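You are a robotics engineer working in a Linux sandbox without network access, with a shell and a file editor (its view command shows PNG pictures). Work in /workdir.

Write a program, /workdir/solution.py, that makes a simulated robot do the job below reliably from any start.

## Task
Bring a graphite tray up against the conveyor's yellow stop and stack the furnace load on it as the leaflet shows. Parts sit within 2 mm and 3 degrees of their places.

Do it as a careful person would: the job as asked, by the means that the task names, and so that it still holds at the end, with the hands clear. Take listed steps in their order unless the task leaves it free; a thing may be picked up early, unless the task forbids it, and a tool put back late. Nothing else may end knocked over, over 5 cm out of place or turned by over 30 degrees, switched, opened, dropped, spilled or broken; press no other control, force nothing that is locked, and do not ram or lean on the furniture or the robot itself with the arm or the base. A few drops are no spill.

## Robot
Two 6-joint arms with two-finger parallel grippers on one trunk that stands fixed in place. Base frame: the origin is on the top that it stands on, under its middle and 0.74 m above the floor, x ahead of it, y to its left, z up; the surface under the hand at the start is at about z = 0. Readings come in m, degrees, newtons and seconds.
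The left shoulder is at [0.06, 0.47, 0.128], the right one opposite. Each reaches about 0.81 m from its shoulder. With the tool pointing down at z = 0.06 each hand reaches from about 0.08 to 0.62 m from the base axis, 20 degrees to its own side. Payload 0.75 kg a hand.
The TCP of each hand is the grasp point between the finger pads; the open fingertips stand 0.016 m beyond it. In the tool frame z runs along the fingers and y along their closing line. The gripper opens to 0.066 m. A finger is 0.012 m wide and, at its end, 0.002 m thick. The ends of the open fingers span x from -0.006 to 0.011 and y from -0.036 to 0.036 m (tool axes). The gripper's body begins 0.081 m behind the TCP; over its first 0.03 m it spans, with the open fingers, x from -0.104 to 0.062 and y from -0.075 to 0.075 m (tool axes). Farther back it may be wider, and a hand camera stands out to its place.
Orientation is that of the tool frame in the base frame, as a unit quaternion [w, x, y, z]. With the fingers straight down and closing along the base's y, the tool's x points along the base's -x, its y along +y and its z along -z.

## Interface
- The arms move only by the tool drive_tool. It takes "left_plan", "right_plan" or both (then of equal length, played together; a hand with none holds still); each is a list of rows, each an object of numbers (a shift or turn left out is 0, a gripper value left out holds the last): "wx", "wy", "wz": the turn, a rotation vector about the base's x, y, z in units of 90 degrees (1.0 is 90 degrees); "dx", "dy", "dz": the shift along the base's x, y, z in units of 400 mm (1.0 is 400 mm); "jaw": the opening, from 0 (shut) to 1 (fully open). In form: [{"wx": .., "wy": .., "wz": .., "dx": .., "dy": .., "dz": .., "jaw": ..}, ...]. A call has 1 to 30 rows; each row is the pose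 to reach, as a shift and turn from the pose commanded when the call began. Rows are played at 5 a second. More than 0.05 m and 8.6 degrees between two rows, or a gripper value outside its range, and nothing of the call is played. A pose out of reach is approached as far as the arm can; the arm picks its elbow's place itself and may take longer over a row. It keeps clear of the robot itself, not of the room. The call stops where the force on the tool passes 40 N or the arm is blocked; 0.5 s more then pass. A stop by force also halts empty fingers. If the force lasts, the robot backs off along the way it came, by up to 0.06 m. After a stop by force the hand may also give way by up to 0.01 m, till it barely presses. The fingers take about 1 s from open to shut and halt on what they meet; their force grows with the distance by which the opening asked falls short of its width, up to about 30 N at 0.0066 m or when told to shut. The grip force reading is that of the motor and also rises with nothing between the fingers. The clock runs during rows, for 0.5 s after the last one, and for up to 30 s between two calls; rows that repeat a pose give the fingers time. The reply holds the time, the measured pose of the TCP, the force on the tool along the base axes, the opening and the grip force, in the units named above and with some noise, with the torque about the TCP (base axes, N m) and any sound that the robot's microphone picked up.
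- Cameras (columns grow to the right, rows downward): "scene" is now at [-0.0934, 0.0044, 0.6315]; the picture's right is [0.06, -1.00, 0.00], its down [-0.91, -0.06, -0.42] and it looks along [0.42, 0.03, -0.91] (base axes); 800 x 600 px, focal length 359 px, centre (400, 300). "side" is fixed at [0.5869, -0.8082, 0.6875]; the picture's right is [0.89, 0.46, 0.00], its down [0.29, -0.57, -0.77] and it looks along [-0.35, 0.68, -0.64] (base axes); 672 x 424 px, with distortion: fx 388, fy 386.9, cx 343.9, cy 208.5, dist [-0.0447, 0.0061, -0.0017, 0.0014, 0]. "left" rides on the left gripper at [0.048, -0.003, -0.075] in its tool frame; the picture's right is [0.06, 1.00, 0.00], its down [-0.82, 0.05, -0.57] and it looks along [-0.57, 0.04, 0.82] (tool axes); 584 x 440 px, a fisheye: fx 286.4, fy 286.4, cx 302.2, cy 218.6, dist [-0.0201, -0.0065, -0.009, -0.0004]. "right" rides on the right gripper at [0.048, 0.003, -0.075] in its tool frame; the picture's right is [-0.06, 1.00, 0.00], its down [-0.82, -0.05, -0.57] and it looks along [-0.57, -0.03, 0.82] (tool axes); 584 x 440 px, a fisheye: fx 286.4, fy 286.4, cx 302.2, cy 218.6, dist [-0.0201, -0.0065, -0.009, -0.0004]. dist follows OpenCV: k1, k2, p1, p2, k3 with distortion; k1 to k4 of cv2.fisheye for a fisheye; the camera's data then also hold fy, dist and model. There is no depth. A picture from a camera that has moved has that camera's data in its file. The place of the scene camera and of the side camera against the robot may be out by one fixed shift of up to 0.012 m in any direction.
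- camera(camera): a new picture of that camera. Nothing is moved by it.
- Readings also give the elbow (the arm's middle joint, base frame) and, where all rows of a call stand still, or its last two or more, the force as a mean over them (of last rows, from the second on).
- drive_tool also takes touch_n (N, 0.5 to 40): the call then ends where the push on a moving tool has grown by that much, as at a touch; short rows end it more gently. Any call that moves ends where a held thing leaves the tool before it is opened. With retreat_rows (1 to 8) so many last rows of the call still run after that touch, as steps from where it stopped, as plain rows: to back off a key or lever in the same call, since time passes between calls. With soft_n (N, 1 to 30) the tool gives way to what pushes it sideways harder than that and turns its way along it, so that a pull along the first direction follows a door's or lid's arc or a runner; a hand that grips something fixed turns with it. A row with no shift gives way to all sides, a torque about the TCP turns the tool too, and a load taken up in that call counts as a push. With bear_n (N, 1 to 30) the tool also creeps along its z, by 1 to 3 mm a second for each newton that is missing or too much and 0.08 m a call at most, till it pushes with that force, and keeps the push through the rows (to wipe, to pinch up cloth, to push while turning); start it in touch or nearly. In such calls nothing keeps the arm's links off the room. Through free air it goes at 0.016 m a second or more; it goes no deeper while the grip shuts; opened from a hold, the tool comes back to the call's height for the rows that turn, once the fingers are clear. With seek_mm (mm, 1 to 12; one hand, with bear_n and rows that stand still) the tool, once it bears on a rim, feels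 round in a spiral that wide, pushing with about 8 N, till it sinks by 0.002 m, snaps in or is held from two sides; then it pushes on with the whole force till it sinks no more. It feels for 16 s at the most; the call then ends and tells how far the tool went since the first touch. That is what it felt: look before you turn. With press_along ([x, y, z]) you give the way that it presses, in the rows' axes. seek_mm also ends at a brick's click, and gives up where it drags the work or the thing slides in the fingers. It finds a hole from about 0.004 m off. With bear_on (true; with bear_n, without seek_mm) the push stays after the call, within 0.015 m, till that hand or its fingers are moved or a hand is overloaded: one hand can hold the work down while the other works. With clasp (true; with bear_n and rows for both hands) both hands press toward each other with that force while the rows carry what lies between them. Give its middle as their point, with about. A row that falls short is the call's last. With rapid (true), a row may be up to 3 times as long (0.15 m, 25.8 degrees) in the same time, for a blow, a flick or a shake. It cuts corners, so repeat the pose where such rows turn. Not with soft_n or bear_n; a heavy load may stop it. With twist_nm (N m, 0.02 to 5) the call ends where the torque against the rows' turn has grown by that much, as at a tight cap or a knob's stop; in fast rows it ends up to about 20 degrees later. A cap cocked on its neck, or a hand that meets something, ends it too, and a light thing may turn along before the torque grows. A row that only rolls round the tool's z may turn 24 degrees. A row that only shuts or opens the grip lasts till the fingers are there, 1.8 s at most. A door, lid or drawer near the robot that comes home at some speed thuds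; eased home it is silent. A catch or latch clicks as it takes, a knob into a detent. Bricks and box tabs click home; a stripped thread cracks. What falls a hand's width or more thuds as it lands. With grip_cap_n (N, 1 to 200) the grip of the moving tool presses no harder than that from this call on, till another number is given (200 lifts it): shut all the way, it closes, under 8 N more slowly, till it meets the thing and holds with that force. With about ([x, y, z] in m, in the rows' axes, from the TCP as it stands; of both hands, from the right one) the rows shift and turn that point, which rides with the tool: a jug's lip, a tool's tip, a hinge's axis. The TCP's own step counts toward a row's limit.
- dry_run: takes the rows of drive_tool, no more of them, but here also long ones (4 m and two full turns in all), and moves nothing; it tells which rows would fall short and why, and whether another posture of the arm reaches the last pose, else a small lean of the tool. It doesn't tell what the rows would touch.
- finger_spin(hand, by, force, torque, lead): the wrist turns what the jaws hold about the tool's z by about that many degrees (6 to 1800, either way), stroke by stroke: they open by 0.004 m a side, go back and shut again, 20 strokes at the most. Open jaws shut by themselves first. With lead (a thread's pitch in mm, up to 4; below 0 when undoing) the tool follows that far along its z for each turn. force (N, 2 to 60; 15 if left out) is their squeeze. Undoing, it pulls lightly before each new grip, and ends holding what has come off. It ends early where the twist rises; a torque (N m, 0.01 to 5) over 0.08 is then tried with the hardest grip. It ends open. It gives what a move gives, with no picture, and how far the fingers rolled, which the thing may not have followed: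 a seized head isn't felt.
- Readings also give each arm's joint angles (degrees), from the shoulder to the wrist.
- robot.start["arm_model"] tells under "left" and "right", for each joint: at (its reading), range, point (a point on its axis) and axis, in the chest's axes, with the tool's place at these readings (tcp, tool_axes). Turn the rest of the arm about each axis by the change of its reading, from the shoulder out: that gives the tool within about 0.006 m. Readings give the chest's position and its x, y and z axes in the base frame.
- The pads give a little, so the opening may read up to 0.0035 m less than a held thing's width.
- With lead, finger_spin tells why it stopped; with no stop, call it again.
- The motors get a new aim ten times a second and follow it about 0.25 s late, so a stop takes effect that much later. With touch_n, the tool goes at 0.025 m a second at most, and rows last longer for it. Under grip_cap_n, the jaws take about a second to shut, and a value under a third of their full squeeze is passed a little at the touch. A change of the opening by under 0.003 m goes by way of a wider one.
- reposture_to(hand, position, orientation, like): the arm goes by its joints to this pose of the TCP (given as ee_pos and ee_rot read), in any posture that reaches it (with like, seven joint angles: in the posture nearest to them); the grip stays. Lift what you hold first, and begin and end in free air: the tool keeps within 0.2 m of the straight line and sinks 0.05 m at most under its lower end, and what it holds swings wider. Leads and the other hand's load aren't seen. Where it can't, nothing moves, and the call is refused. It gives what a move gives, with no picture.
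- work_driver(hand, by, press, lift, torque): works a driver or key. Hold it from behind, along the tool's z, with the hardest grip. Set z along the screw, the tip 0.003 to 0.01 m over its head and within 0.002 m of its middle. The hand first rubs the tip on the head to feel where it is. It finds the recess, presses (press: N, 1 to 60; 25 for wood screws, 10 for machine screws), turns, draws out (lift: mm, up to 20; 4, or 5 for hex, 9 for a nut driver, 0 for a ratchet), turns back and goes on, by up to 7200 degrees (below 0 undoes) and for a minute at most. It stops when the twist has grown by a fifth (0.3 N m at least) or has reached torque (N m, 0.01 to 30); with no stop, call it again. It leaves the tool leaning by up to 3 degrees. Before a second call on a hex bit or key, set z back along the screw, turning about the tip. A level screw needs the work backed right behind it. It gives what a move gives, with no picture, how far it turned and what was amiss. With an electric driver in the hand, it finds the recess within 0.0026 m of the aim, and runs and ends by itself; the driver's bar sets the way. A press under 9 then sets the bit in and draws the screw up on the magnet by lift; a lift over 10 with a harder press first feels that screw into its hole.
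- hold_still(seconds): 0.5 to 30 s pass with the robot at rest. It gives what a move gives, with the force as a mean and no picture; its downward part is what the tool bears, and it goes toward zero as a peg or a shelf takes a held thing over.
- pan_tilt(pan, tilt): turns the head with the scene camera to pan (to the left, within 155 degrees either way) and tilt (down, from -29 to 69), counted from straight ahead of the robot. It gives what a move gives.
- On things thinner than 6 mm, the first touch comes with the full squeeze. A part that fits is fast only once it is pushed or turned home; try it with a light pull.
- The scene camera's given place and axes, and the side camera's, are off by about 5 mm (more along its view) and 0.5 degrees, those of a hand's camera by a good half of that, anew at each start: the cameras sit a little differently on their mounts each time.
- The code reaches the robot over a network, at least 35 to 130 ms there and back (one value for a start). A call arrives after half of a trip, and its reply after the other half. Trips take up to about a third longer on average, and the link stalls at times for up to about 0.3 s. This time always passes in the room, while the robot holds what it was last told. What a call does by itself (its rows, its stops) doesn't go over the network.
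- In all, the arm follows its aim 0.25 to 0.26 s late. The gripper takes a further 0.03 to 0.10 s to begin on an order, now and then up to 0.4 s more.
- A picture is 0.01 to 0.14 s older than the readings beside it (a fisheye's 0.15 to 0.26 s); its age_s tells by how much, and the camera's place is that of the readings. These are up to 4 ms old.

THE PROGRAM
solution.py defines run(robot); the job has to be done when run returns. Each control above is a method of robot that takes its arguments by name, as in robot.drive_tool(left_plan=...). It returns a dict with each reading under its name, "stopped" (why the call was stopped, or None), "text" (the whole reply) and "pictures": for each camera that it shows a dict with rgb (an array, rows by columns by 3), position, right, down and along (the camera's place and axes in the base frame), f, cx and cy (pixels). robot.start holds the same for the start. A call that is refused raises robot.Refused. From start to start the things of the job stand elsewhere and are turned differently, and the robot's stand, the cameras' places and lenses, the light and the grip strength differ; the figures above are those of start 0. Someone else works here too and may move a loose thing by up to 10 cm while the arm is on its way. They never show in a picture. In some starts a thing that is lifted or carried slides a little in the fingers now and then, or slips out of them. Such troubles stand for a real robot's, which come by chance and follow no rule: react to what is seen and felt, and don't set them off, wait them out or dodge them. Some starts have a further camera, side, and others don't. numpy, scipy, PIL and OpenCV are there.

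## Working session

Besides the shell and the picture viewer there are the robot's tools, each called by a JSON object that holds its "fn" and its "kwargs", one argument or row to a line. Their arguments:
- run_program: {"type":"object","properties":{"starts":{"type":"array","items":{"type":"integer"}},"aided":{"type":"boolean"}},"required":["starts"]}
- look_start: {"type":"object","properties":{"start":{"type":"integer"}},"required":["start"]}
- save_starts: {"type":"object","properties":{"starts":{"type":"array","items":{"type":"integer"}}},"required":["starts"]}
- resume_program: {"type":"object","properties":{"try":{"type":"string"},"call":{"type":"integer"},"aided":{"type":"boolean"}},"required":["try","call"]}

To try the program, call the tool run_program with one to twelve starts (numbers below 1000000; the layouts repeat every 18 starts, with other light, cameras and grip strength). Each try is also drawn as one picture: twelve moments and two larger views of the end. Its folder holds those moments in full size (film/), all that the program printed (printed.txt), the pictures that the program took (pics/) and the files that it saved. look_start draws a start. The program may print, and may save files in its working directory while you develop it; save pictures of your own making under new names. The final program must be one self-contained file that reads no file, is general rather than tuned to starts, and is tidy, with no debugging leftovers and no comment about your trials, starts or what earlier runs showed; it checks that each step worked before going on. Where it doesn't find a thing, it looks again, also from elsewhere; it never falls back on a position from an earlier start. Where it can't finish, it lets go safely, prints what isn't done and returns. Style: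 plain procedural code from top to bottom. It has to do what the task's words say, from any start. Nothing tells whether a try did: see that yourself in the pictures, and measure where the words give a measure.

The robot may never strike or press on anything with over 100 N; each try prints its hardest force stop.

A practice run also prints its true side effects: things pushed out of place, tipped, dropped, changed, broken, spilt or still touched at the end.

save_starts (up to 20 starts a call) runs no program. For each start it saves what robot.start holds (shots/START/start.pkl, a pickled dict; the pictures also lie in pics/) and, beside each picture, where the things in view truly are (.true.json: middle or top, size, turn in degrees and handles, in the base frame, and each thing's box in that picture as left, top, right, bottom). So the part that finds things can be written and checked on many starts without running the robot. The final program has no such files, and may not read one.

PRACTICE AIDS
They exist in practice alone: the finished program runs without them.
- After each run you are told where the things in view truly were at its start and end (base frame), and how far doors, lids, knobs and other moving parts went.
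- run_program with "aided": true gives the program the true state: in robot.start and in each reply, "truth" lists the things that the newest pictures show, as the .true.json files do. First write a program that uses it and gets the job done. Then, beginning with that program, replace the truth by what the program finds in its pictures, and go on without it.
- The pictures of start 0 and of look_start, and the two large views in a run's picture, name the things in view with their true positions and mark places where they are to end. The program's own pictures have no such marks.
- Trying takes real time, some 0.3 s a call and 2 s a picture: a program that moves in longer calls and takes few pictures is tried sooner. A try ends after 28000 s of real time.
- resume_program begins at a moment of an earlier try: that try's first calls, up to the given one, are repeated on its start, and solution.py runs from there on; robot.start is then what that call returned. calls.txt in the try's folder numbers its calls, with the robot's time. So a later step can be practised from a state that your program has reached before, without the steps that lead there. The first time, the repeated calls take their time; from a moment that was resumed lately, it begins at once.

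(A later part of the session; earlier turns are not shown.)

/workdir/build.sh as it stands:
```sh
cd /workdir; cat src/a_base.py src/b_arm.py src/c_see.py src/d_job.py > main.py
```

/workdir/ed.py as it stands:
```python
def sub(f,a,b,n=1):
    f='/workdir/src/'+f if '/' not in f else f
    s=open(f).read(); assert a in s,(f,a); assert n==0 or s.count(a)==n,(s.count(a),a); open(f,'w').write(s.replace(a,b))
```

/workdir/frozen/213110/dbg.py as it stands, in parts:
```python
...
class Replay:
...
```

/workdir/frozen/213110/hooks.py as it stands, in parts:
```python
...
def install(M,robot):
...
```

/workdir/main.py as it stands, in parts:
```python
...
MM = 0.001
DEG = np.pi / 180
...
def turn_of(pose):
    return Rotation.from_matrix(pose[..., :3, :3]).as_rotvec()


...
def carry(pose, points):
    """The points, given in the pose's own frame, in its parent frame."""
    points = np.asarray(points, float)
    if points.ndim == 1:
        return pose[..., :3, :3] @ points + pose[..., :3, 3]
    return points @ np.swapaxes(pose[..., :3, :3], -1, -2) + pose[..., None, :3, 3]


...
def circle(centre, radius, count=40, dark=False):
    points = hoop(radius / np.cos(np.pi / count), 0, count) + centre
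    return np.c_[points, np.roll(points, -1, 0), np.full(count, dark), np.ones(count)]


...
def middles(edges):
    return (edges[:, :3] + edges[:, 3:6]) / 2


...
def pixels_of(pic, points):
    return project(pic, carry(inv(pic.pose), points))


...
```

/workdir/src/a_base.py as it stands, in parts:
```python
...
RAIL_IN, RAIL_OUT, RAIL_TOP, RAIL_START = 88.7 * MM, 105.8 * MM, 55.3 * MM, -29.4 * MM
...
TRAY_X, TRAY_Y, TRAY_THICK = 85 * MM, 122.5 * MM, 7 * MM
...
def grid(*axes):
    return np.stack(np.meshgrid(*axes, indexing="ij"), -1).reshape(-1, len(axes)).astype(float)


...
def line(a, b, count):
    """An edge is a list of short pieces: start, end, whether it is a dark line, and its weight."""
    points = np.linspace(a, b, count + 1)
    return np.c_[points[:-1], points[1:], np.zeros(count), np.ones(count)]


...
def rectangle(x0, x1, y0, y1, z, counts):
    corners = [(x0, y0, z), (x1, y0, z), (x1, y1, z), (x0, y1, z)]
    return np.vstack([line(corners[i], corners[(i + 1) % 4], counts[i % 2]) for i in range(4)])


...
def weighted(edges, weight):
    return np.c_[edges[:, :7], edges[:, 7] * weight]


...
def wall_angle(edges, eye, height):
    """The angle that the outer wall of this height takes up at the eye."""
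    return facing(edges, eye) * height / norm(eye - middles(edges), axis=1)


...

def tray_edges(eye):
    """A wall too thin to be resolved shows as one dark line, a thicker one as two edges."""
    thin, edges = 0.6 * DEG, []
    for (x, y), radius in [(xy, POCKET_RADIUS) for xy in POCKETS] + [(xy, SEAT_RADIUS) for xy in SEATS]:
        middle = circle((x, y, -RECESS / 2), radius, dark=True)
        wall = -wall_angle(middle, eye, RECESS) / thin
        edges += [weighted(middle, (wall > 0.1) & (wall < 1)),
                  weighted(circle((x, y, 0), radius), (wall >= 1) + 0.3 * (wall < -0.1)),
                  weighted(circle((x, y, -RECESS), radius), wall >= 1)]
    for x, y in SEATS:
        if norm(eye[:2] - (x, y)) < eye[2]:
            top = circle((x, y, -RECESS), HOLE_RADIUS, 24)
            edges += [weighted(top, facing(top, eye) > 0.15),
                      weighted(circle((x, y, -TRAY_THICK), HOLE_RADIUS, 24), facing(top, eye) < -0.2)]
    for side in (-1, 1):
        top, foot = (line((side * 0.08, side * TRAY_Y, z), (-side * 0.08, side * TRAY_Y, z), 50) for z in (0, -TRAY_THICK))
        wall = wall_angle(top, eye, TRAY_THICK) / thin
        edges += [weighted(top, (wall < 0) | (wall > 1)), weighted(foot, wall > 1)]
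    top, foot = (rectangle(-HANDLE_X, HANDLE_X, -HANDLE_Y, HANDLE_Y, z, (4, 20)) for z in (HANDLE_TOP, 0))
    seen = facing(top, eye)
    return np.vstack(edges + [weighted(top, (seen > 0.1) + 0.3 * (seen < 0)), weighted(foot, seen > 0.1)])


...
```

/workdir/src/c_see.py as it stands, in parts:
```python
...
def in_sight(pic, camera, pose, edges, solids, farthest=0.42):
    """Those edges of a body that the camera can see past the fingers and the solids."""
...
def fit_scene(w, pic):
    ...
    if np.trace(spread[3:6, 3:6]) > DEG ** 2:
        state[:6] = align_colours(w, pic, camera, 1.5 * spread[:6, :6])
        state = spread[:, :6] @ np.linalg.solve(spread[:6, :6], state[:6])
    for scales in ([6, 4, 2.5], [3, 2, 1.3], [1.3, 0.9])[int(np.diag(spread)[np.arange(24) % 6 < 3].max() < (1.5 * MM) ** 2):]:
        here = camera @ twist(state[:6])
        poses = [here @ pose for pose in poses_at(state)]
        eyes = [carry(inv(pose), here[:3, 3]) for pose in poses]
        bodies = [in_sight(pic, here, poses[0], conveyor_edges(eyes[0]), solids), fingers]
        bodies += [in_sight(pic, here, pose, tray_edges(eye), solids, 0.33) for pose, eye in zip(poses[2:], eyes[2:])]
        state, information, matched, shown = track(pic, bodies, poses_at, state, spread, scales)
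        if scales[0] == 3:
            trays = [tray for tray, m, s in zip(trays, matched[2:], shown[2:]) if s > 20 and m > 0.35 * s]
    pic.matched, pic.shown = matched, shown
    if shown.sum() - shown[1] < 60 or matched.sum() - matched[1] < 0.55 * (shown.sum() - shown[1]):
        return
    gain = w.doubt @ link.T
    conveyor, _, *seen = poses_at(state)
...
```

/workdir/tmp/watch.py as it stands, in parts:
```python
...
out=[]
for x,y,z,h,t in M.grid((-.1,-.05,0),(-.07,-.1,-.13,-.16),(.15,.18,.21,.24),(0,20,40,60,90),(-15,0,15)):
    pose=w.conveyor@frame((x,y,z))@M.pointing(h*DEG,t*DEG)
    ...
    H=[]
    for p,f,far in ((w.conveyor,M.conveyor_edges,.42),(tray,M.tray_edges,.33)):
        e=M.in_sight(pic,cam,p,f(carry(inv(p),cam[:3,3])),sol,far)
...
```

{"fn": "run_program", "kwargs": {
  "starts": [1,2,4,5],
  "aided": true
}}

```text
start 1: the program ran to its end; ended at 145 s after 60 calls; force stops 0; side effects: none; picture: runs/009_start1/film.png
truly, at the start (base frame, m): pocketed graphite tray middle [0.301, 0.131, 0.06], turned -90.0 degrees; pocketed graphite tray middle [0.3, 0.398, 0.06], turned -91.0 degrees; thick iron ring middle [0.111, -0.181, 0.007], turned -156.0 degrees; flanged iron bush middle [0.407, -0.139, 0.011], turned -103.0 degrees; thick iron ring middle [0.227, -0.298, 0.007], turned 14.0 degrees; flanged iron bush middle [0.553, -0.199, 0.011], turned -36.0 degrees; thick iron ring middle [0.164, -0.341, 0.007], turned 158.0 degrees; flanged iron bush middle [0.141, -0.079, 0.011], turned 13.0 degrees; thick iron ring middle [0.339, -0.176, 0.007], turned -91.0 degrees; flanged iron bush middle [0.43, -0.28, 0.011], turned 25.0 degrees; thick iron ring middle [0.251, -0.242, 0.007], turned -174.0 degrees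; flanged iron bush middle [0.42, -0.014, 0.011], turned -117.0 degrees; thick iron ring middle [0.322, -0.251, 0.007], turned -130.0 degrees; flanged iron bush middle [0.174, -0.401, 0.011], turned -168.0 degrees; ceramic post middle [0.378, -0.302, 0.02], turned 89.0 degrees; ceramic post middle [0.323, -0.437, 0.02], turned 31.0 degrees
truly, at the end (base frame, m): pocketed graphite tray middle [0.3, 0.077, 0.06], turned -90.0 degrees; pocketed graphite tray middle [0.3, 0.398, 0.06], turned -91.0 degrees; thick iron ring middle [0.111, -0.181, 0.007], turned -156.0 degrees; flanged iron bush middle [0.407, -0.139, 0.011], turned -103.0 degrees; thick iron ring middle [0.227, -0.298, 0.007], turned 14.0 degrees; flanged iron bush middle [0.553, -0.199, 0.011], turned -36.0 degrees; thick iron ring middle [0.164, -0.341, 0.007], turned 158.0 degrees; flanged iron bush middle [0.141, -0.079, 0.011], turned 13.0 degrees; thick iron ring middle [0.339, -0.176, 0.007], turned -91.0 degrees; flanged iron bush middle [0.43, -0.28, 0.011], turned 25.0 degrees; thick iron ring middle [0.251, -0.242, 0.007], turned -174.0 degrees; flanged iron bush middle [0.19, -0.19, 0.011], turned -55.0 degrees; thick iron ring middle [0.322, -0.251, 0.007], turned -130.0 degrees; flanged iron bush middle [0.174, -0.401, 0.011], turned -168.0 degrees; ceramic post middle [0.378, -0.302, 0.02], turned 89.0 degrees; ceramic post middle [0.323, -0.437, 0.02], turned 31.0 degrees
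    raise Setback("the tray is no longer where it was")
main.Setback: the tray is no longer where it was

start 2: the program ran to its end; ended at 123 s after 51 calls; force stops 0; side effects: ch tray0 is still touched; picture: runs/009_start2/film.png
truly, at the start (base frame, m): pocketed graphite tray middle [0.3, 0.115, 0.06], turned -89.0 degrees; pocketed graphite tray middle [0.3, 0.398, 0.06], turned -91.0 degrees; thick iron ring middle [0.164, -0.165, 0.007], turned -174.0 degrees; flanged iron bush middle [0.571, -0.225, 0.011], turned -143.0 degrees; thick iron ring middle [0.127, -0.242, 0.007], turned -179.0 degrees; flanged iron bush middle [0.292, -0.408, 0.011], turned 163.0 degrees; thick iron ring middle [0.26, -0.287, 0.007], turned -168.0 degrees; flanged iron bush middle [0.521, -0.304, 0.011], turned 30.0 degrees; thick iron ring middle [0.387, -0.189, 0.007], turned -68.0 degrees; flanged iron bush middle [0.349, -0.49, 0.011], turned -112.0 degrees; thick iron ring middle [0.295, -0.159, 0.007], turned -37.0 degrees; flanged iron bush middle [0.548, -0.125, 0.011], turned -28.0 degrees; thick iron ring middle [0.466, -0.341, 0.007], turned 75.0 degrees; flanged iron bush middle [0.094, -0.145, 0.011], turned 109.0 degrees; ceramic post middle [0.245, -0.129, 0.02], turned -69.0 degrees; ceramic post middle [0.392, -0.138, 0.02], turned 55.0 degrees
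truly, at the end (base frame, m): pocketed graphite tray middle [0.3, 0.039, 0.081], turned -90.0 degrees; pocketed graphite tray middle [0.3, 0.398, 0.06], turned -91.0 degrees; thick iron ring middle [0.164, -0.165, 0.007], turned -174.0 degrees; flanged iron bush middle [0.571, -0.225, 0.011], turned -143.0 degrees; thick iron ring middle [0.127, -0.242, 0.007], turned -179.0 degrees; flanged iron bush middle [0.292, -0.408, 0.011], turned 163.0 degrees; thick iron ring middle [0.26, -0.287, 0.007], turned -168.0 degrees; flanged iron bush middle [0.521, -0.304, 0.011], turned 30.0 degrees; thick iron ring middle [0.387, -0.189, 0.007], turned -68.0 degrees; flanged iron bush middle [0.349, -0.49, 0.011], turned -112.0 degrees; thick iron ring middle [0.295, -0.159, 0.007], turned -37.0 degrees; flanged iron bush middle [0.548, -0.125, 0.011], turned -28.0 degrees; thick iron ring middle [0.466, -0.341, 0.007], turned 75.0 degrees; flanged iron bush middle [0.094, -0.145, 0.011], turned 109.0 degrees; ceramic post middle [0.245, -0.129, 0.02], turned -69.0 degrees; ceramic post middle [0.392, -0.138, 0.02], turned 55.0 degrees
    raise Setback("the tray cannot be made out")
main.Setback: the tray cannot be made out

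start 4: the program ran to its end; ended at 57 s after 25 calls; force stops 0; side effects: none; picture: runs/009_start4/film.png
truly, at the start (base frame, m): pocketed graphite tray middle [0.3, 0.165, 0.06], turned -89.0 degrees; pocketed graphite tray middle [0.3, 0.448, 0.06], turned -91.0 degrees; thick iron ring middle [0.226, -0.187, 0.007], turned 127.0 degrees; flanged iron bush middle [0.408, -0.176, 0.011], turned -10.0 degrees; thick iron ring middle [0.106, -0.076, 0.007], turned -85.0 degrees; flanged iron bush middle [0.429, -0.242, 0.011], turned 94.0 degrees; thick iron ring middle [0.109, -0.269, 0.007], turned 20.0 degrees; flanged iron bush middle [0.322, -0.391, 0.011], turned 65.0 degrees; thick iron ring middle [0.327, -0.088, 0.007], turned 112.0 degrees; flanged iron bush middle [0.484, -0.035, 0.011], turned 13.0 degrees; thick iron ring middle [0.347, -0.21, 0.007], turned -175.0 degrees; flanged iron bush middle [0.324, -0.445, 0.011], turned -178.0 degrees; thick iron ring middle [0.283, -0.158, 0.007], turned 35.0 degrees; flanged iron bush middle [0.479, -0.098, 0.011], turned -55.0 degrees; ceramic post middle [0.478, -0.409, 0.02], turned 112.0 degrees; ceramic post middle [0.164, 0.018, 0.02], turned -38.0 degrees
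truly, at the end (base frame, m): pocketed graphite tray middle [0.3, 0.165, 0.06], turned -89.0 degrees; pocketed graphite tray middle [0.3, 0.448, 0.06], turned -91.0 degrees; thick iron ring middle [0.226, -0.187, 0.007], turned 127.0 degrees; flanged iron bush middle [0.408, -0.176, 0.011], turned -10.0 degrees; thick iron ring middle [0.106, -0.076, 0.007], turned -85.0 degrees; flanged iron bush middle [0.429, -0.242, 0.011], turned 94.0 degrees; thick iron ring middle [0.109, -0.269, 0.007], turned 20.0 degrees; flanged iron bush middle [0.322, -0.391, 0.011], turned 65.0 degrees; thick iron ring middle [0.327, -0.088, 0.007], turned 112.0 degrees; flanged iron bush middle [0.484, -0.035, 0.011], turned 13.0 degrees; thick iron ring middle [0.347, -0.21, 0.007], turned -175.0 degrees; flanged iron bush middle [0.324, -0.445, 0.011], turned -178.0 degrees; thick iron ring middle [0.283, -0.158, 0.007], turned 35.0 degrees; flanged iron bush middle [0.479, -0.098, 0.011], turned -55.0 degrees; ceramic post middle [0.478, -0.409, 0.02], turned 112.0 degrees; ceramic post middle [0.164, 0.018, 0.02], turned -38.0 degrees
    raise Setback(f"the {arm.name} arm could not be calibrated")
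main.Setback: the left arm could not be calibrated

start 5: the program ran to its end; ended at 168 s after 71 calls; force stops 0; side effects: ch tray0 is still touched; picture: runs/009_start5/film.png
truly, at the start (base frame, m): pocketed graphite tray middle [0.3, 0.065, 0.06], turned -89.0 degrees; pocketed graphite tray middle [0.3, 0.348, 0.06], turned -91.0 degrees; thick iron ring middle [0.135, -0.171, 0.007], turned -69.0 degrees; flanged iron bush middle [0.414, -0.27, 0.011], turned 44.0 degrees; thick iron ring middle [0.168, -0.284, 0.007], turned -144.0 degrees; flanged iron bush middle [0.551, -0.516, 0.011], turned 25.0 degrees; thick iron ring middle [0.133, -0.347, 0.007], turned -61.0 degrees; flanged iron bush middle [0.438, -0.382, 0.011], turned 80.0 degrees; thick iron ring middle [0.259, -0.202, 0.007], turned -161.0 degrees; flanged iron bush middle [0.433, 0.05, 0.011], turned 90.0 degrees; thick iron ring middle [0.302, -0.267, 0.007], turned 154.0 degrees; flanged iron bush middle [0.1, -0.049, 0.011], turned 160.0 degrees; thick iron ring middle [0.298, -0.388, 0.007], turned 29.0 degrees; flanged iron bush middle [0.202, -0.355, 0.011], turned 108.0 degrees; ceramic post middle [0.233, -0.536, 0.02], turned -36.0 degrees; ceramic post middle [0.309, -0.471, 0.02], turned -60.0 degrees
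truly, at the end (base frame, m): pocketed graphite tray middle [0.299, -0.011, 0.087], turned -90.0 degrees; pocketed graphite tray middle [0.3, 0.348, 0.06], turned -91.0 degrees; thick iron ring middle [0.135, -0.171, 0.007], turned -69.0 degrees; flanged iron bush middle [0.414, -0.27, 0.011], turned 44.0 degrees; thick iron ring middle [0.168, -0.284, 0.007], turned -144.0 degrees; flanged iron bush middle [0.551, -0.516, 0.011], turned 25.0 degrees; thick iron ring middle [0.133, -0.347, 0.007], turned -61.0 degrees; flanged iron bush middle [0.438, -0.382, 0.011], turned 80.0 degrees; thick iron ring middle [0.259, -0.202, 0.007], turned -161.0 degrees; flanged iron bush middle [0.137, 0.022, 0.011], turned 8.0 degrees; thick iron ring middle [0.302, -0.267, 0.007], turned 154.0 degrees; flanged iron bush middle [0.1, -0.049, 0.011], turned 160.0 degrees; thick iron ring middle [0.298, -0.388, 0.007], turned 29.0 degrees; flanged iron bush middle [0.202, -0.355, 0.011], turned 108.0 degrees; ceramic post middle [0.233, -0.536, 0.02], turned -36.0 degrees; ceramic post middle [0.309, -0.471, 0.02], turned -60.0 degrees
    raise Setback("the tray cannot be made out")
main.Setback: the tray cannot be made out
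```

```bash
cd /workdir; grep -v travel runs/009_start4/log.txt | cut -c1-200 | head -20; for s in 2 5; do grep -B8 Traceback runs/009_start$s/log.txt | cut -c1-220; done; ls runs/009_start4/pics; python - <<'E'
import glob,cv2,numpy as np
f=sorted(glob.glob('runs/009_start4/pics/*.png')); 
ims=[cv2.resize(cv2.imread(p),(365,275)) for p in f if 'left' in p or 'scene' in p][:13]
for s in (2,5): ims.append(cv2.resize(cv2.imread(sorted(glob.glob(f'runs/009_start{s}/pics/*right.png'))[-1]),(365,275)))
ims+= [ims[0]*0]*(-len(ims)%5)
cv2.imwrite('tmp/m.png',np.vstack([np.hstack(ims[i:i+5]) for i in range(0,len(ims),5)]))
E
```

```text
[5 10s] conveyor [295.54 -54.26   0.  ] [0. 0. 1.]
[7 16s] photo left True [0.58 0.76] [334  77] {} 
[9 19s] photo left False [0.49 0.74] [341  77] {} 
[11 24s] photo left True [0.56 0.71] [262  77] {} 
[13 29s] photo left False [0.1  0.67] [351  77] {} 
[15 33s] photo left False [0.1  0.67] [173  77] {} 
[17 39s] photo left True [0.93 0.78 0.75] [283  77 138] {0: (([ -0.47, 209.27,  53.99]), ([0.11, 0.41, 1.11]))} 
[19 43s] photo left True [0.89 0.72 0.69] [300  77 185] {0: (([  0.64, 208.3 ,  52.07]), ([-0.18, -0.29,  1.09]))} 
[21 48s] photo left True [0.72 0.7 ] [314  77] {} 
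[23 52s] photo left False [0.11 0.74] [365  77] {} 
[25 57s] photo left False [0.13 0.64] [270  77] {} 
Traceback (most recent call last):
  File "solution.py", line 7, in run
    try: exp.job(main,r)
         ~~~~~~~^^^^^^^^
  File "/workdir/frozen/213110/exp.py", line 4, in job
    M.get_bearings(w)
    ~~~~~~~~~~~~~~^^^
  File "/workdir/frozen/213110/main.py", line 1488, in get_bearings
    pics = calibrate(w, left, [(0.04, 0.28, 0, -7), (0.06, 0.21, 50, -7), (0.08, 0.21, -40, 7), (0.3, 0.24, 30, -22), (0.5, 0.24, -60, -15)])
[41 103s] photo left True [0.92 0.7  0.79] [309  76 212] {0: (([  0.01, 207.33,  53.27]), ([-0.03,  0.01,  1.09]))} 
[44 110s] settle 2 miss [ 0.09 -0.02  0.34] bias [ 0.04 -0.63 -0.7  -0.06  0.26  0.02]
[46 114s] descend miss [ 0.43  1.64 -0.13] [0.38 0.12 0.26]
[47 115s] CLOSED tray 13.5 33.4 grip [ 0.42  0.   21.47] [ 0.01 -0.   -1.  ]
[48 117s] guided [-1.43  2.77 -9.79] [ 1.34  1.06 -0.  ] bias [-0.05 -1.51 -0.74  0.05 -0.01 -0.1 ]
[49 120s] guided [-1.   -0.   -1.53] [0.31 0.   0.18] bias [ 0.09 -1.64 -0.77 -0.07 -0.04  0.21]
[50 123s] guided [-0.26 -0.27  3.06] [-0.41 -0.02  0.18] bias [ 0.06 -1.35 -0.83  0.06 -0.    0.28]
[51 123s] photo right True [0.96 0.81 0.27] [108  77  99] {} ('conv', ([-0.01, -0.37, -0.59]), ([-0.02,  0.1 , -0.18]))
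Traceback (most recent call last):
[62 150s] photo left True [0.94 0.78 0.84] [315  77 207] {0: (([ -0.09, 206.83,  52.95]), ([-0.12,  0.01,  0.9 ]))} 
[64 155s] settle 1 miss [-0.15  0.42  0.68] bias [-0.03 -0.8  -0.69  0.06  0.18 -0.22]
[66 158s] descend miss [-0.19  0.5  -1.68] [0.47 0.2  0.06]
[67 160s] CLOSED tray 13.8 30.0 grip [ 1.92  0.   20.29] [ 0. -0. -1.]
[68 162s] guided [ -1.26   2.17 -10.32] [1.13 0.61 0.12] bias [-0.02 -1.53 -0.94  0.04  0.26 -0.12]
[69 164s] guided [ 0.65  0.53 -3.16] [ 0.87  0.55 -0.1 ] bias [-0.11 -2.16 -0.34  0.07 -0.41 -0.28]
[70 167s] guided [-1.5  -0.83  4.9 ] [-0.67 -0.58 -0.  ] bias [ 0.09 -1.48 -0.92 -0.09  0.08 -0.08]
[71 167s] photo right True [0.97 0.77] [109  78] {} ('conv', ([-0.93, -0.02, -0.41]), ([ 0.03,  0.18, -0.12]))
Traceback (most recent call last):
000_left.json
000_left.png
000_right.json
000_right.png
000_scene.json
000_scene.png
000_side.json
000_side.png
007_scene.json
007_scene.png
010_left.json
010_left.png
012_left.json
012_left.png
015_left.json
015_left.png
017_left.json
017_left.png
020_left.json
020_left.png
023_left.json
023_left.png
025_left.json
025_left.png
028_left.json
028_left.png
030_left.json
030_left.png
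033_left.json
033_left.png
```

View /workdir/tmp/m.png

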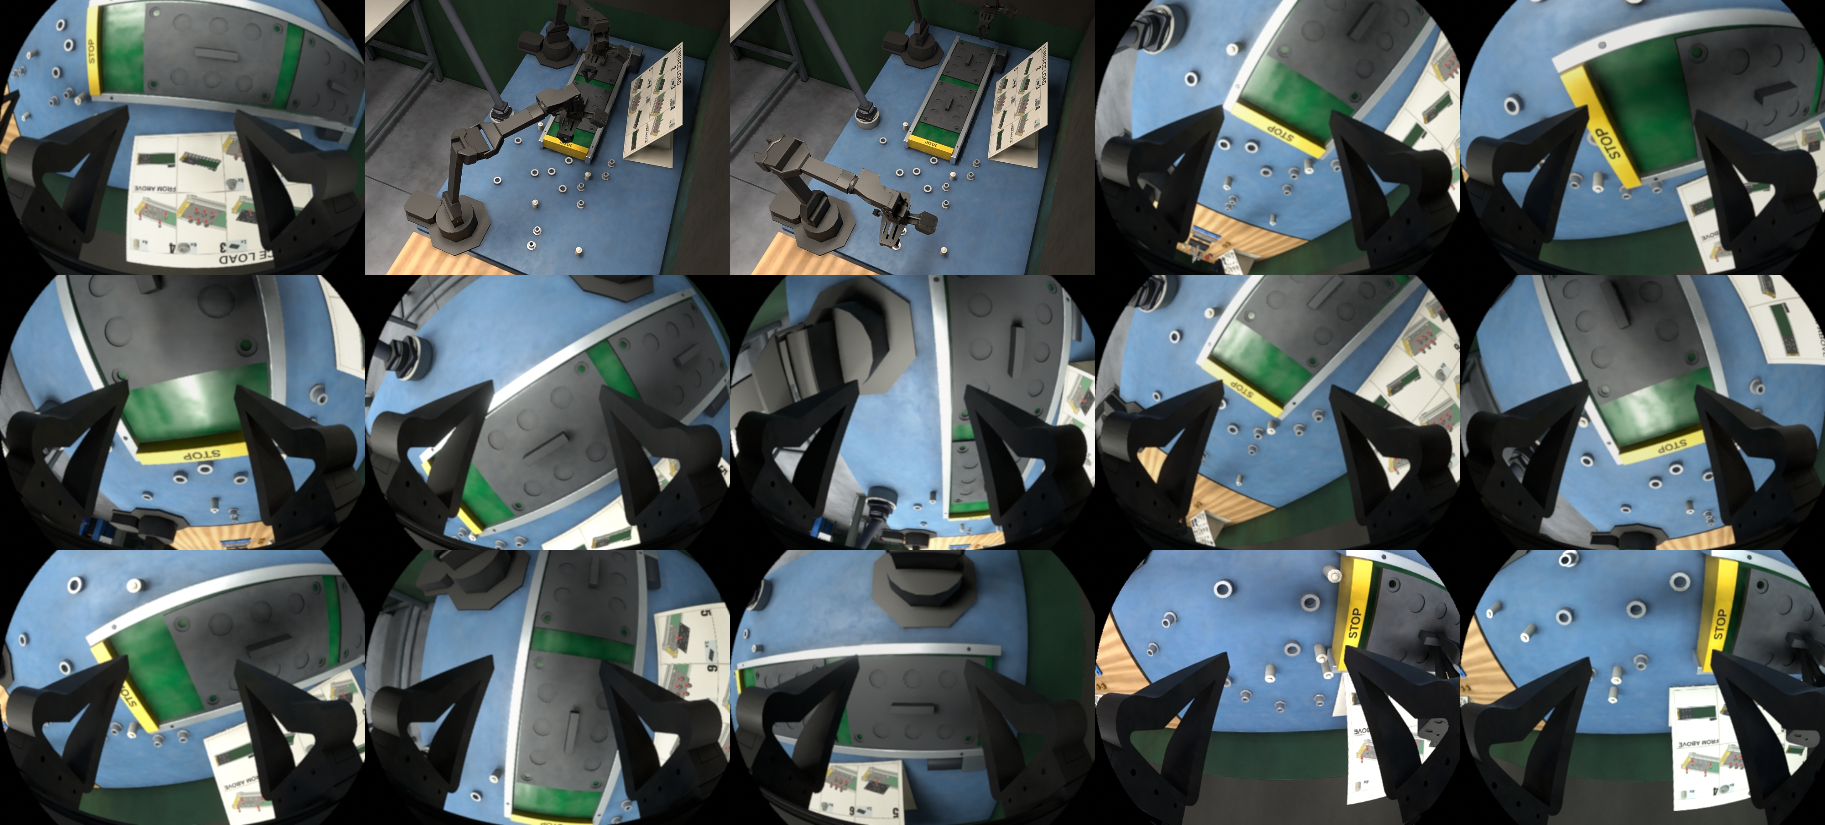

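```bash
cd /workdir; cat > tmp/ov.py <<'E'
import os; os.environ['OMP_NUM_THREADS']='1'
import sys; sys.path.insert(0,'/workdir')
import numpy as np, cv2, main as M, dbg, hooks, importlib
from main import MM,DEG,inv,carry,frame,norm
np.set_printoptions(suppress=True,precision=2,linewidth=200)
def overlay(pic,items,k=1,gamma=.7):
    im=cv2.resize((255*(pic.rgb/255)**gamma).astype(np.uint8),None,fx=k,fy=k,interpolation=cv2.INTER_CUBIC)
    for pose,f,col in items:
        e=f(carry(inv(pose),pic.pose[:3,3])); e=e[e[:,7]>0]
        for p in M.pixels_of(pic,carry(pose,M.middles(e))):
            if abs(p).max()<2000: cv2.circle(im,tuple(np.round(p*k+(k-1)/2).astype(int).tolist()),0 if k<2 else 1,col,-1)
    return im
def sheet(tiles,cols,name='tmp/m.png'):
    tiles=tiles+[tiles[0]*0]*(-len(tiles)%cols)
    cv2.imwrite(name,np.vstack([np.hstack(tiles[i:i+cols]) for i in range(0,len(tiles),cols)])[...,::-1])
def replay(run,exp,on_photo,quiet=True):
    import io,contextlib
    importlib.reload(M)
    r=dbg.Replay(run); hooks.install(M,r); op=M.photo
    def photo(w,arm):
        pic=op(w,arm); on_photo(w,arm,pic,r); return pic
    M.photo=photo
    with contextlib.redirect_stdout(io.StringIO() if quiet else sys.stdout):
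        try: importlib.import_module(exp).job(M,r)
        except (dbg.End,M.Setback) as e: print('END',e,file=sys.stderr)
E
cat > tmp/d1.py <<'E'
from ov import *
T=[]
def f(w,arm,pic,r):
    if r.n in (7,9,11,13): 
        T.append(overlay(pic,[(w.conveyor,M.conveyor_edges,(255,0,0))])); print(r.n,np.degrees(arm.offsets),w.conveyor[:3,3]*1000,np.degrees(M.turn_of(w.conveyor)),file=sys.stderr)
    if r.n==25: print(r.n,np.degrees(arm.offsets),w.conveyor[:3,3]*1000,np.degrees(M.turn_of(w.conveyor)),file=sys.stderr)
replay('runs/009_start4','exp3',f)
def g(w,arm,pic,r):
    if w.arms[0].holds and w.arms[0].holds.kind=='tray':
        T.append(overlay(pic,[(pic.conveyor,M.conveyor_edges,(255,0,0)),(w.arms[0].holds.pose,M.tray_edges,(0,255,255))],2)[:440,-584:]); print(w.arms[0].holds.pose[:3,3],w.conveyor[:3,3],file=sys.stderr)
replay('runs/009_start2','exp3',g); replay('runs/009_start5','exp3',g)
sheet(T,3)
E
python tmp/d1.py
```

```text
7 [ 0.69 -1.36 -0.82 -4.58 -6.8  -2.11] [ 312.3  -101.18    0.  ] [0.   0.   0.48]
9 [ 0.69 -1.36 -0.82 -4.58 -6.8  -2.11] [ 312.3  -101.18    0.  ] [0.   0.   0.48]
11 [ -2.97  -0.35  -1.65  -1.04  -6.54 -17.79] [324.68 -98.98   0.  ] [ 0.    0.   12.69]
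13 [ -2.97  -0.35  -1.65  -1.04  -6.54 -17.79] [324.68 -98.98   0.  ] [ 0.    0.   12.69]
25 [  5.75   0.22  -0.87  -3.05  -1.43 -11.07] [380.78 -48.04   0.  ] [ 0.    0.   15.11]
END the left arm could not be calibrated
[0.3  0.04 0.08] [ 0.3 -0.1  0. ]
END the tray cannot be made out
[ 0.29 -0.01  0.08] [ 0.3  -0.15  0.  ]
END the tray cannot be made out
```

View /workdir/tmp/m.png

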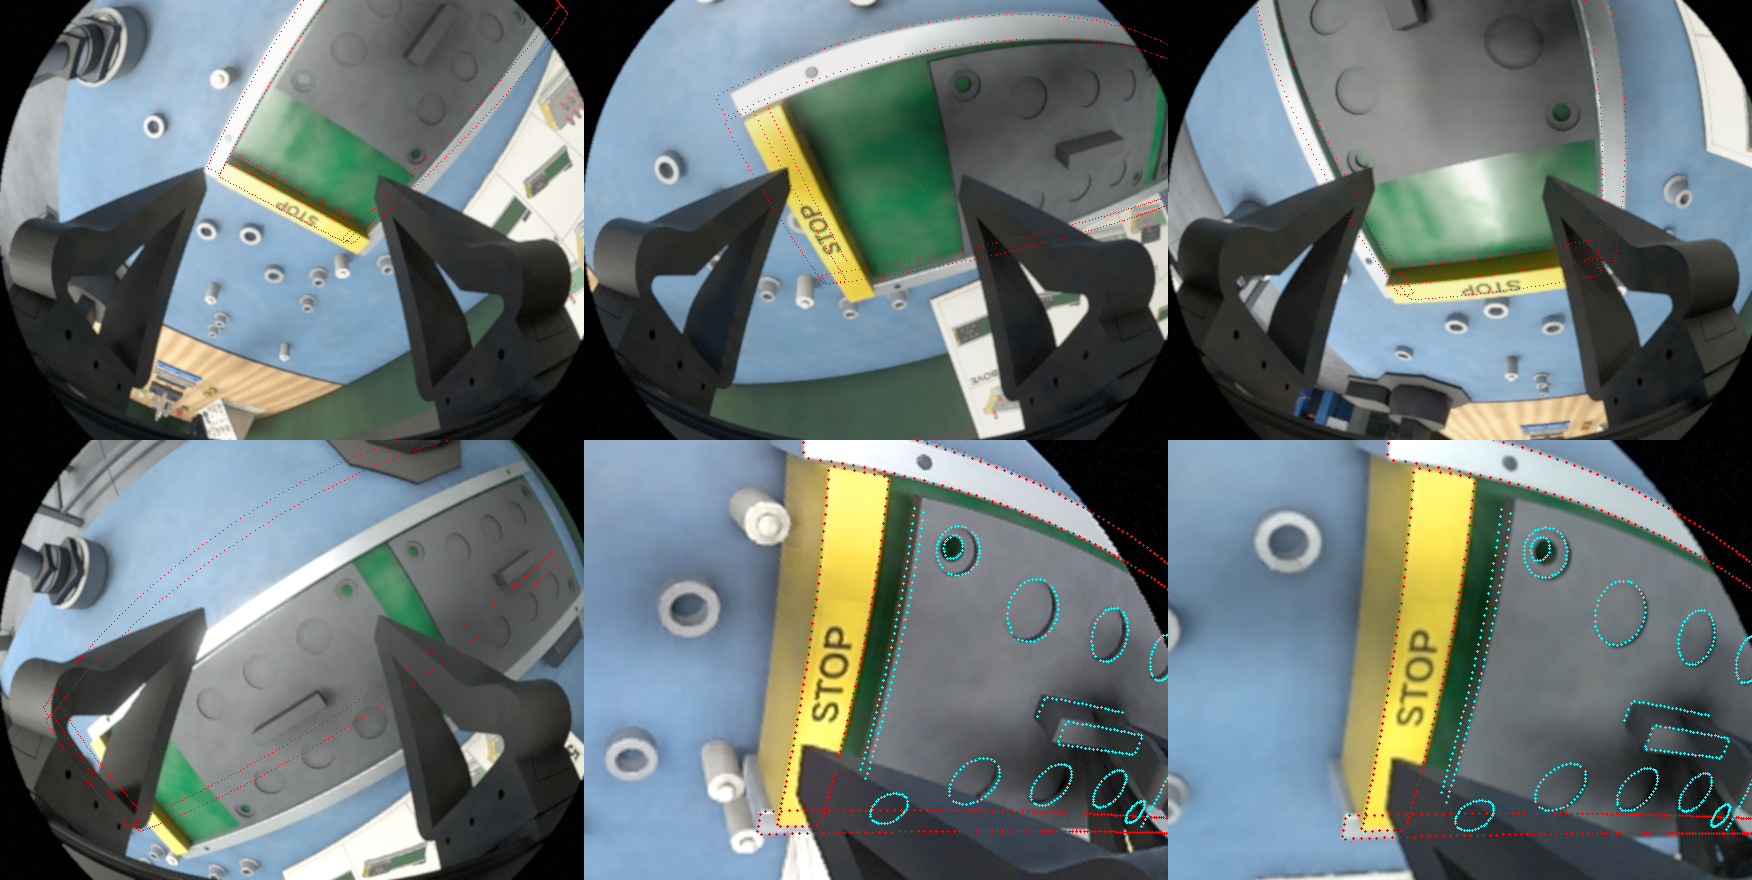

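```bash
cd /workdir; python - <<'E'
from ed import sub
sub('a_base.py','''def tray_edges(eye):
    """A wall too thin to be resolved shows as one dark line, a thicker one as two edges."""''','''def tray_edges(eye, aloft=False):
    """A wall too thin to be resolved shows as one dark line, a thicker one as two edges. The long
    sides count only when the tray is aloft, for on the belt they run too near the rails."""''')
sub('a_base.py','''    for side in (-1, 1):
        top, foot = (line((side * 0.08, side * TRAY_Y, z), (-side * 0.08, side * TRAY_Y, z), 50) for z in (0, -TRAY_THICK))
        wall = wall_angle(top, eye, TRAY_THICK) / thin
        edges += [weighted(top, (wall < 0) | (wall > 1)), weighted(foot, wall > 1)]
''','''    top, foot = (rectangle(-TRAY_X, TRAY_X, -TRAY_Y, TRAY_Y, z, (54, 70)) for z in (0, -TRAY_THICK))
    wall, counts = wall_angle(top, eye, TRAY_THICK) / thin, aloft | (np.abs(middles(top)[:, 0]) < 0.08)
    edges += [weighted(top, counts & ((wall < 0) | (wall > 1))), weighted(foot, counts & (wall > 1))]
''')
sub('c_see.py','''        bodies += [in_sight(pic, here, pose, tray_edges(eye), solids, 0.33) for pose, eye in zip(poses[2:], eyes[2:])]''',
'''        bodies += [in_sight(pic, here, pose, tray_edges(eye, pose[2, 3] > RAIL_TOP + 8 * MM), solids, 0.33)
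                   for pose, eye in zip(poses[2:], eyes[2:])]''')
s=open('tmp/watch.py').read()
s=s.replace("M.grid((-.1,-.05,0),(-.07,-.1,-.13,-.16),(.15,.18,.21,.24),(0,20,40,60,90),(-15,0,15))","M.grid((0,),(-.04,-.055,-.07,-.085),(.13,.15,.17,.19),(-90,-70,-50),(-45,-35,-25,-15))")
s=s.replace("(tray,M.tray_edges,.33)","(tray,lambda e:M.tray_edges(e,True),.33)")
open('tmp/watch.py','w').write(s)
E
sh build.sh; python tmp/watch.py; grep -h "photo" runs/00[789]_*/log.txt | awk '{gsub(/\[/,"");n=$1+0; if(n<32) print $5,$6}' | sort | awk '{printf "%s ",$2}'
```

```text
[  0.61   0.    -0.06   0.15 -90.   -45.     0.28   0.16   0.29   0.41   0.47   0.25  37.   -83.   111.    53.    45.    94.  ]
[  0.61   0.    -0.06   0.13 -90.   -45.     0.27   0.15   0.29   0.39   0.45   0.27  37.   -81.   113.    57.    43.    89.  ]
[  0.64   0.    -0.07   0.17 -90.   -45.     0.27   0.19   0.31   0.42   0.49   0.26  35.   -87.   111.    50.    49.    96.  ]
[  0.66   0.    -0.07   0.15 -90.   -45.     0.27   0.18   0.33   0.44   0.49   0.29  35.   -85.   113.    53.    47.    92.  ]
[  0.66   0.    -0.07   0.13 -90.   -45.     0.24   0.17   0.33   0.43   0.47   0.33  35.   -83.   115.    57.    44.    87.  ]
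[  0.66   0.    -0.07   0.15 -70.   -45.     0.29   0.18   0.31   0.42   0.5    0.28  31.   -77.   104.    51.    64.    77.  ]
[  0.67   0.    -0.06   0.17 -90.   -45.     0.31   0.17   0.3    0.43   0.52   0.27  37.   -85.   109.    50.    47.    98.  ]
[  0.67   0.    -0.06   0.15 -90.   -35.     0.28   0.13   0.4    0.52   0.57   0.27  41.   -82.   105.    36.    48.   111.  ]
[  0.68   0.    -0.09   0.17 -90.   -45.     0.25   0.22   0.35   0.46   0.51   0.3   32.   -88.   112.    51.    51.    94.  ]
[  0.69   0.    -0.07   0.17 -70.   -45.     0.3    0.19   0.33   0.45   0.53   0.28  31.   -79.   101.    49.    66.    81.  ]
[  0.69   0.    -0.09   0.17 -70.   -45.     0.27   0.22   0.34   0.44   0.52   0.3   29.   -80.   103.    49.    68.    79.  ]
[  0.69   0.    -0.09   0.15 -70.   -45.     0.26   0.21   0.35   0.44   0.49   0.32  29.   -78.   105.    50.    65.    76.  ]
[  0.69   0.    -0.09   0.19 -90.   -45.     0.27   0.23   0.35   0.45   0.53   0.29  32.   -90.   110.    48.    53.    98.  ]
[  0.7    0.    -0.06   0.17 -90.   -35.     0.29   0.14   0.4    0.55   0.62   0.27  41.   -84.   103.    34.    51.   114.  ]
0.1 0.1 0.11 0.13 0.44 0.44 0.49 0.97 0.97 0.98 0.99 0.99 0.56 0.58 0.61 0.62 0.63 0.67 0.68 0.69 0.72 0.74 0.86 0.87 0.88 0.88 0.89 0.9 0.9 0.9 0.91 0.91 0.91 0.91 0.92 0.92 0.92 0.92 0.92 0.92 0.92 0.92 0.93 0.93 0.93 0.93 0.93 0.93 0.93 0.93 0.93 0.93 0.93 0.93 0.93 0.93 0.94 0.94 0.94 0.94 0.94 0.94 0.95 0.95 0.95 0.95 0.95 0.95 0.95 0.95 0.95 0.95 0.95 0.95 0.95 0.96 0.96 0.96 0.96 0.96 0.96 0.96 0.96 0.96 0.97 0.97 0.97 0.97 0.97 0.97 0.98 0.98 0.98 0.98 
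```

```bash
cd /workdir; for f in runs/00[789]_*/log.txt; do echo $f $(grep "photo" $f | awk '{gsub(/\[/,"");n=$1+0; if(n<32) printf "%s%s:%s ",substr($4,1,1),substr($5,1,1),$6}'); done; grep -h CAL runs/00[789]_*/log.txt | cut -c1-130 | awk '{$1="";$2="";print}' | head -30; ls shots | wc -l; ls shots/3 shots/3/pics
```

```text
runs/007_start1/log.txt
runs/007_start13/log.txt
runs/007_start2/log.txt
runs/007_start5/log.txt
runs/008_start0/log.txt lT:0.94 lT:0.93 lT:0.97 lT:0.97 lT:0.94 rT:0.95 rT:0.93 rT:0.94 rT:0.92 rT:0.96 rT:0.97 rF:0.99
runs/008_start2/log.txt lT:0.93 lT:0.9 lT:0.95 lT:0.95 lT:0.93 rT:0.96 rT:0.92 rT:0.92 rT:0.94 rT:0.9 rT:0.98 rF:0.97
runs/008_start3/log.txt lF:0.44 lT:0.68 lT:0.96 lF:0.44 lT:0.63 rT:0.95 rT:0.95 rT:0.93 rT:0.93 rT:0.96 rT:0.98 rF:0.99
runs/008_start5/log.txt lT:0.67 lT:0.69 lT:0.62 lT:0.74 lT:0.61 rT:0.86 rT:0.9 rT:0.91 rT:0.93 rT:0.93 rT:0.88 rT:0.96
runs/009_start1/log.txt lT:0.97 lT:0.94 lT:0.96 lT:0.97 lT:0.96 rT:0.97 rT:0.92 rT:0.95 rT:0.96 rT:0.96 rT:0.98 rF:0.97
runs/009_start2/log.txt lT:0.93 lT:0.91 lT:0.95 lT:0.95 lT:0.93 rT:0.95 rT:0.92 rT:0.93 rT:0.95 rT:0.91 rT:0.98 rF:0.98
runs/009_start4/log.txt lT:0.58 lF:0.49 lT:0.56 lF:0.1 lF:0.1 lT:0.93 lT:0.89 lT:0.72 lF:0.11 lF:0.13
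runs/009_start5/log.txt lT:0.93 lT:0.92 lT:0.95 lT:0.95 lT:0.94 rT:0.87 rT:0.93 rT:0.92 rT:0.95 rT:0.91 rT:0.88 rT:0.92
  cpu3] CAL left [ 0.37 0.45 -0.71 -0.37 3.43 3.13] mount [ 49.41 -4.73 -81.42] base [-0.9 -0.06 -2.81] [-0.18 0.39 0
  cpu5] CAL right [ 1.91 0.29 -0.54 -3.53 -1.21 6. ] mount [ 46.51 3.65 -77.13] base [-1.46 -0.34 -3.52] [0.39 0.52 0.0
  cpu3] CAL left [-0.47 0.27 0.28 0.98 0.72 1.97] mount [ 43.84 -2.93 -80.47] base [-1.44 0.61 -1.54] [-0.1 -0.15 -0
  cpu5] CAL right [-1.03 0.15 -0.36 3.75 0.11 -3.35] mount [ 47.45 3.09 -76.82] base [-0.9 -1.32 -4.42] [ 0.41 0.28 -
  cpu3] CAL left [ 0.21 0.81 -0.53 -1.59 2.47 -0.54] mount [ 44.74 -3.17 -81.44] base [-2.33 1.02 -4.23] [-0.44 -0.36 0
  cpu5] CAL right [ 1.19 0.08 -0.32 -2.5 0.59 2.44] mount [ 43.71 2.31 -72.36] base [-1.86 -1.71 -5.15] [0.35 0.31 0.0
  CAL left [-0. 0.43 -0.81 0.34 -1.99 -5.89] mount [ 41.46 -2.92 -76.45] base [-1.44 1.7 -5.3 ] [-0.27 0.01 0.01]
  CAL right [ 0.89 -0.62 1.01 -6.67 -0.03 -3.89] mount [ 46.54 5.06 -79.24] base [ 0.29 11.01 -7.95] [0.48 0.16 0.02]
  CAL left [-0.69 0.07 -0.32 -2.12 0.24 1.03] mount [ 48.3 -1.51 -81.42] base [-1.54 0.29 -1.35] [-0.27 0.32 -0.06]
  CAL right [ 0.48 0.35 -0.55 -1.2 -1.24 4.07] mount [ 43.19 1.94 -76.01] base [-3.76 -3.19 -3.92] [0.27 0.28 0.03]
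  CAL left [-0.83 1.78 -1.2 2.66 0.2 0.87] mount [ 42.68 -3.05 -75.31] base [-8.81 -5.89 -2.22] [-0.85 -0.06 0.01]
  CAL right [ 0.06 -0.61 0.56 -1.26 0.06 -3.12] mount [ 46.33 7.07 -77.95] base [-1.91 0.06 -5.63] [0.41 0.48 0.04]
  CAL left [ 3.78 3.87 -2.77 0.51 2.54 1.81] mount [ 43.22 -3.84 -82.09] base [-12.06 0.42 17.44] [-1.28 1.52 -0.1
  CAL right [ 0.62 -0.49 0.26 -2.52 0.74 2.34] mount [ 43.91 2.36 -72.15] base [ 4.86 4.38 -5.32] [0.34 0.5 0.14]
  CAL left [ 0.52 0.54 -0.68 -0.33 3.41 3.05] mount [ 49.43 -4.66 -81.35] base [-0.76 -0.14 -2.76] [-0.28 0.33 0.01]
  CAL right [ 2.03 0.19 -0.65 -3.48 -1.12 6.29] mount [ 46.56 3.46 -76.98] base [-1.61 -1.32 -4.37] [0.3 0.48 0.08]
  CAL left [-0.59 0.09 -0.03 -2.18 0.03 1.08] mount [ 48.22 -1.52 -81.19] base [-1.61 0.1 -0.52] [-0.33 0.16 -0.06]
  CAL right [ 0.4 -0.27 0.13 -1.05 -1.31 4.12] mount [ 43.15 2.01 -75.96] base [-3.38 -1.99 -4.83] [0.21 0.25 0.05]
  CAL left [ 1.04 0.92 -0.39 -1.56 2.36 -0.57] mount [ 44.86 -3.14 -81.28] base [-0.31 0.71 -3.46] [-0.48 -0.46 0.04]
  CAL right [ 0.99 -0.63 0.52 -2.42 0.58 2.35] mount [ 43.72 2.61 -72.35] base [ 0.06 0.47 -6.16] [0.35 0.29 0.06]
36
shots/3:
pics
start.pkl

shots/3/pics:
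000_left.json
000_left.png
000_left.true.json
000_right.json
000_right.png
000_right.true.json
000_scene.json
000_scene.png
000_scene.true.json
000_side.json
000_side.png
000_side.true.json
```

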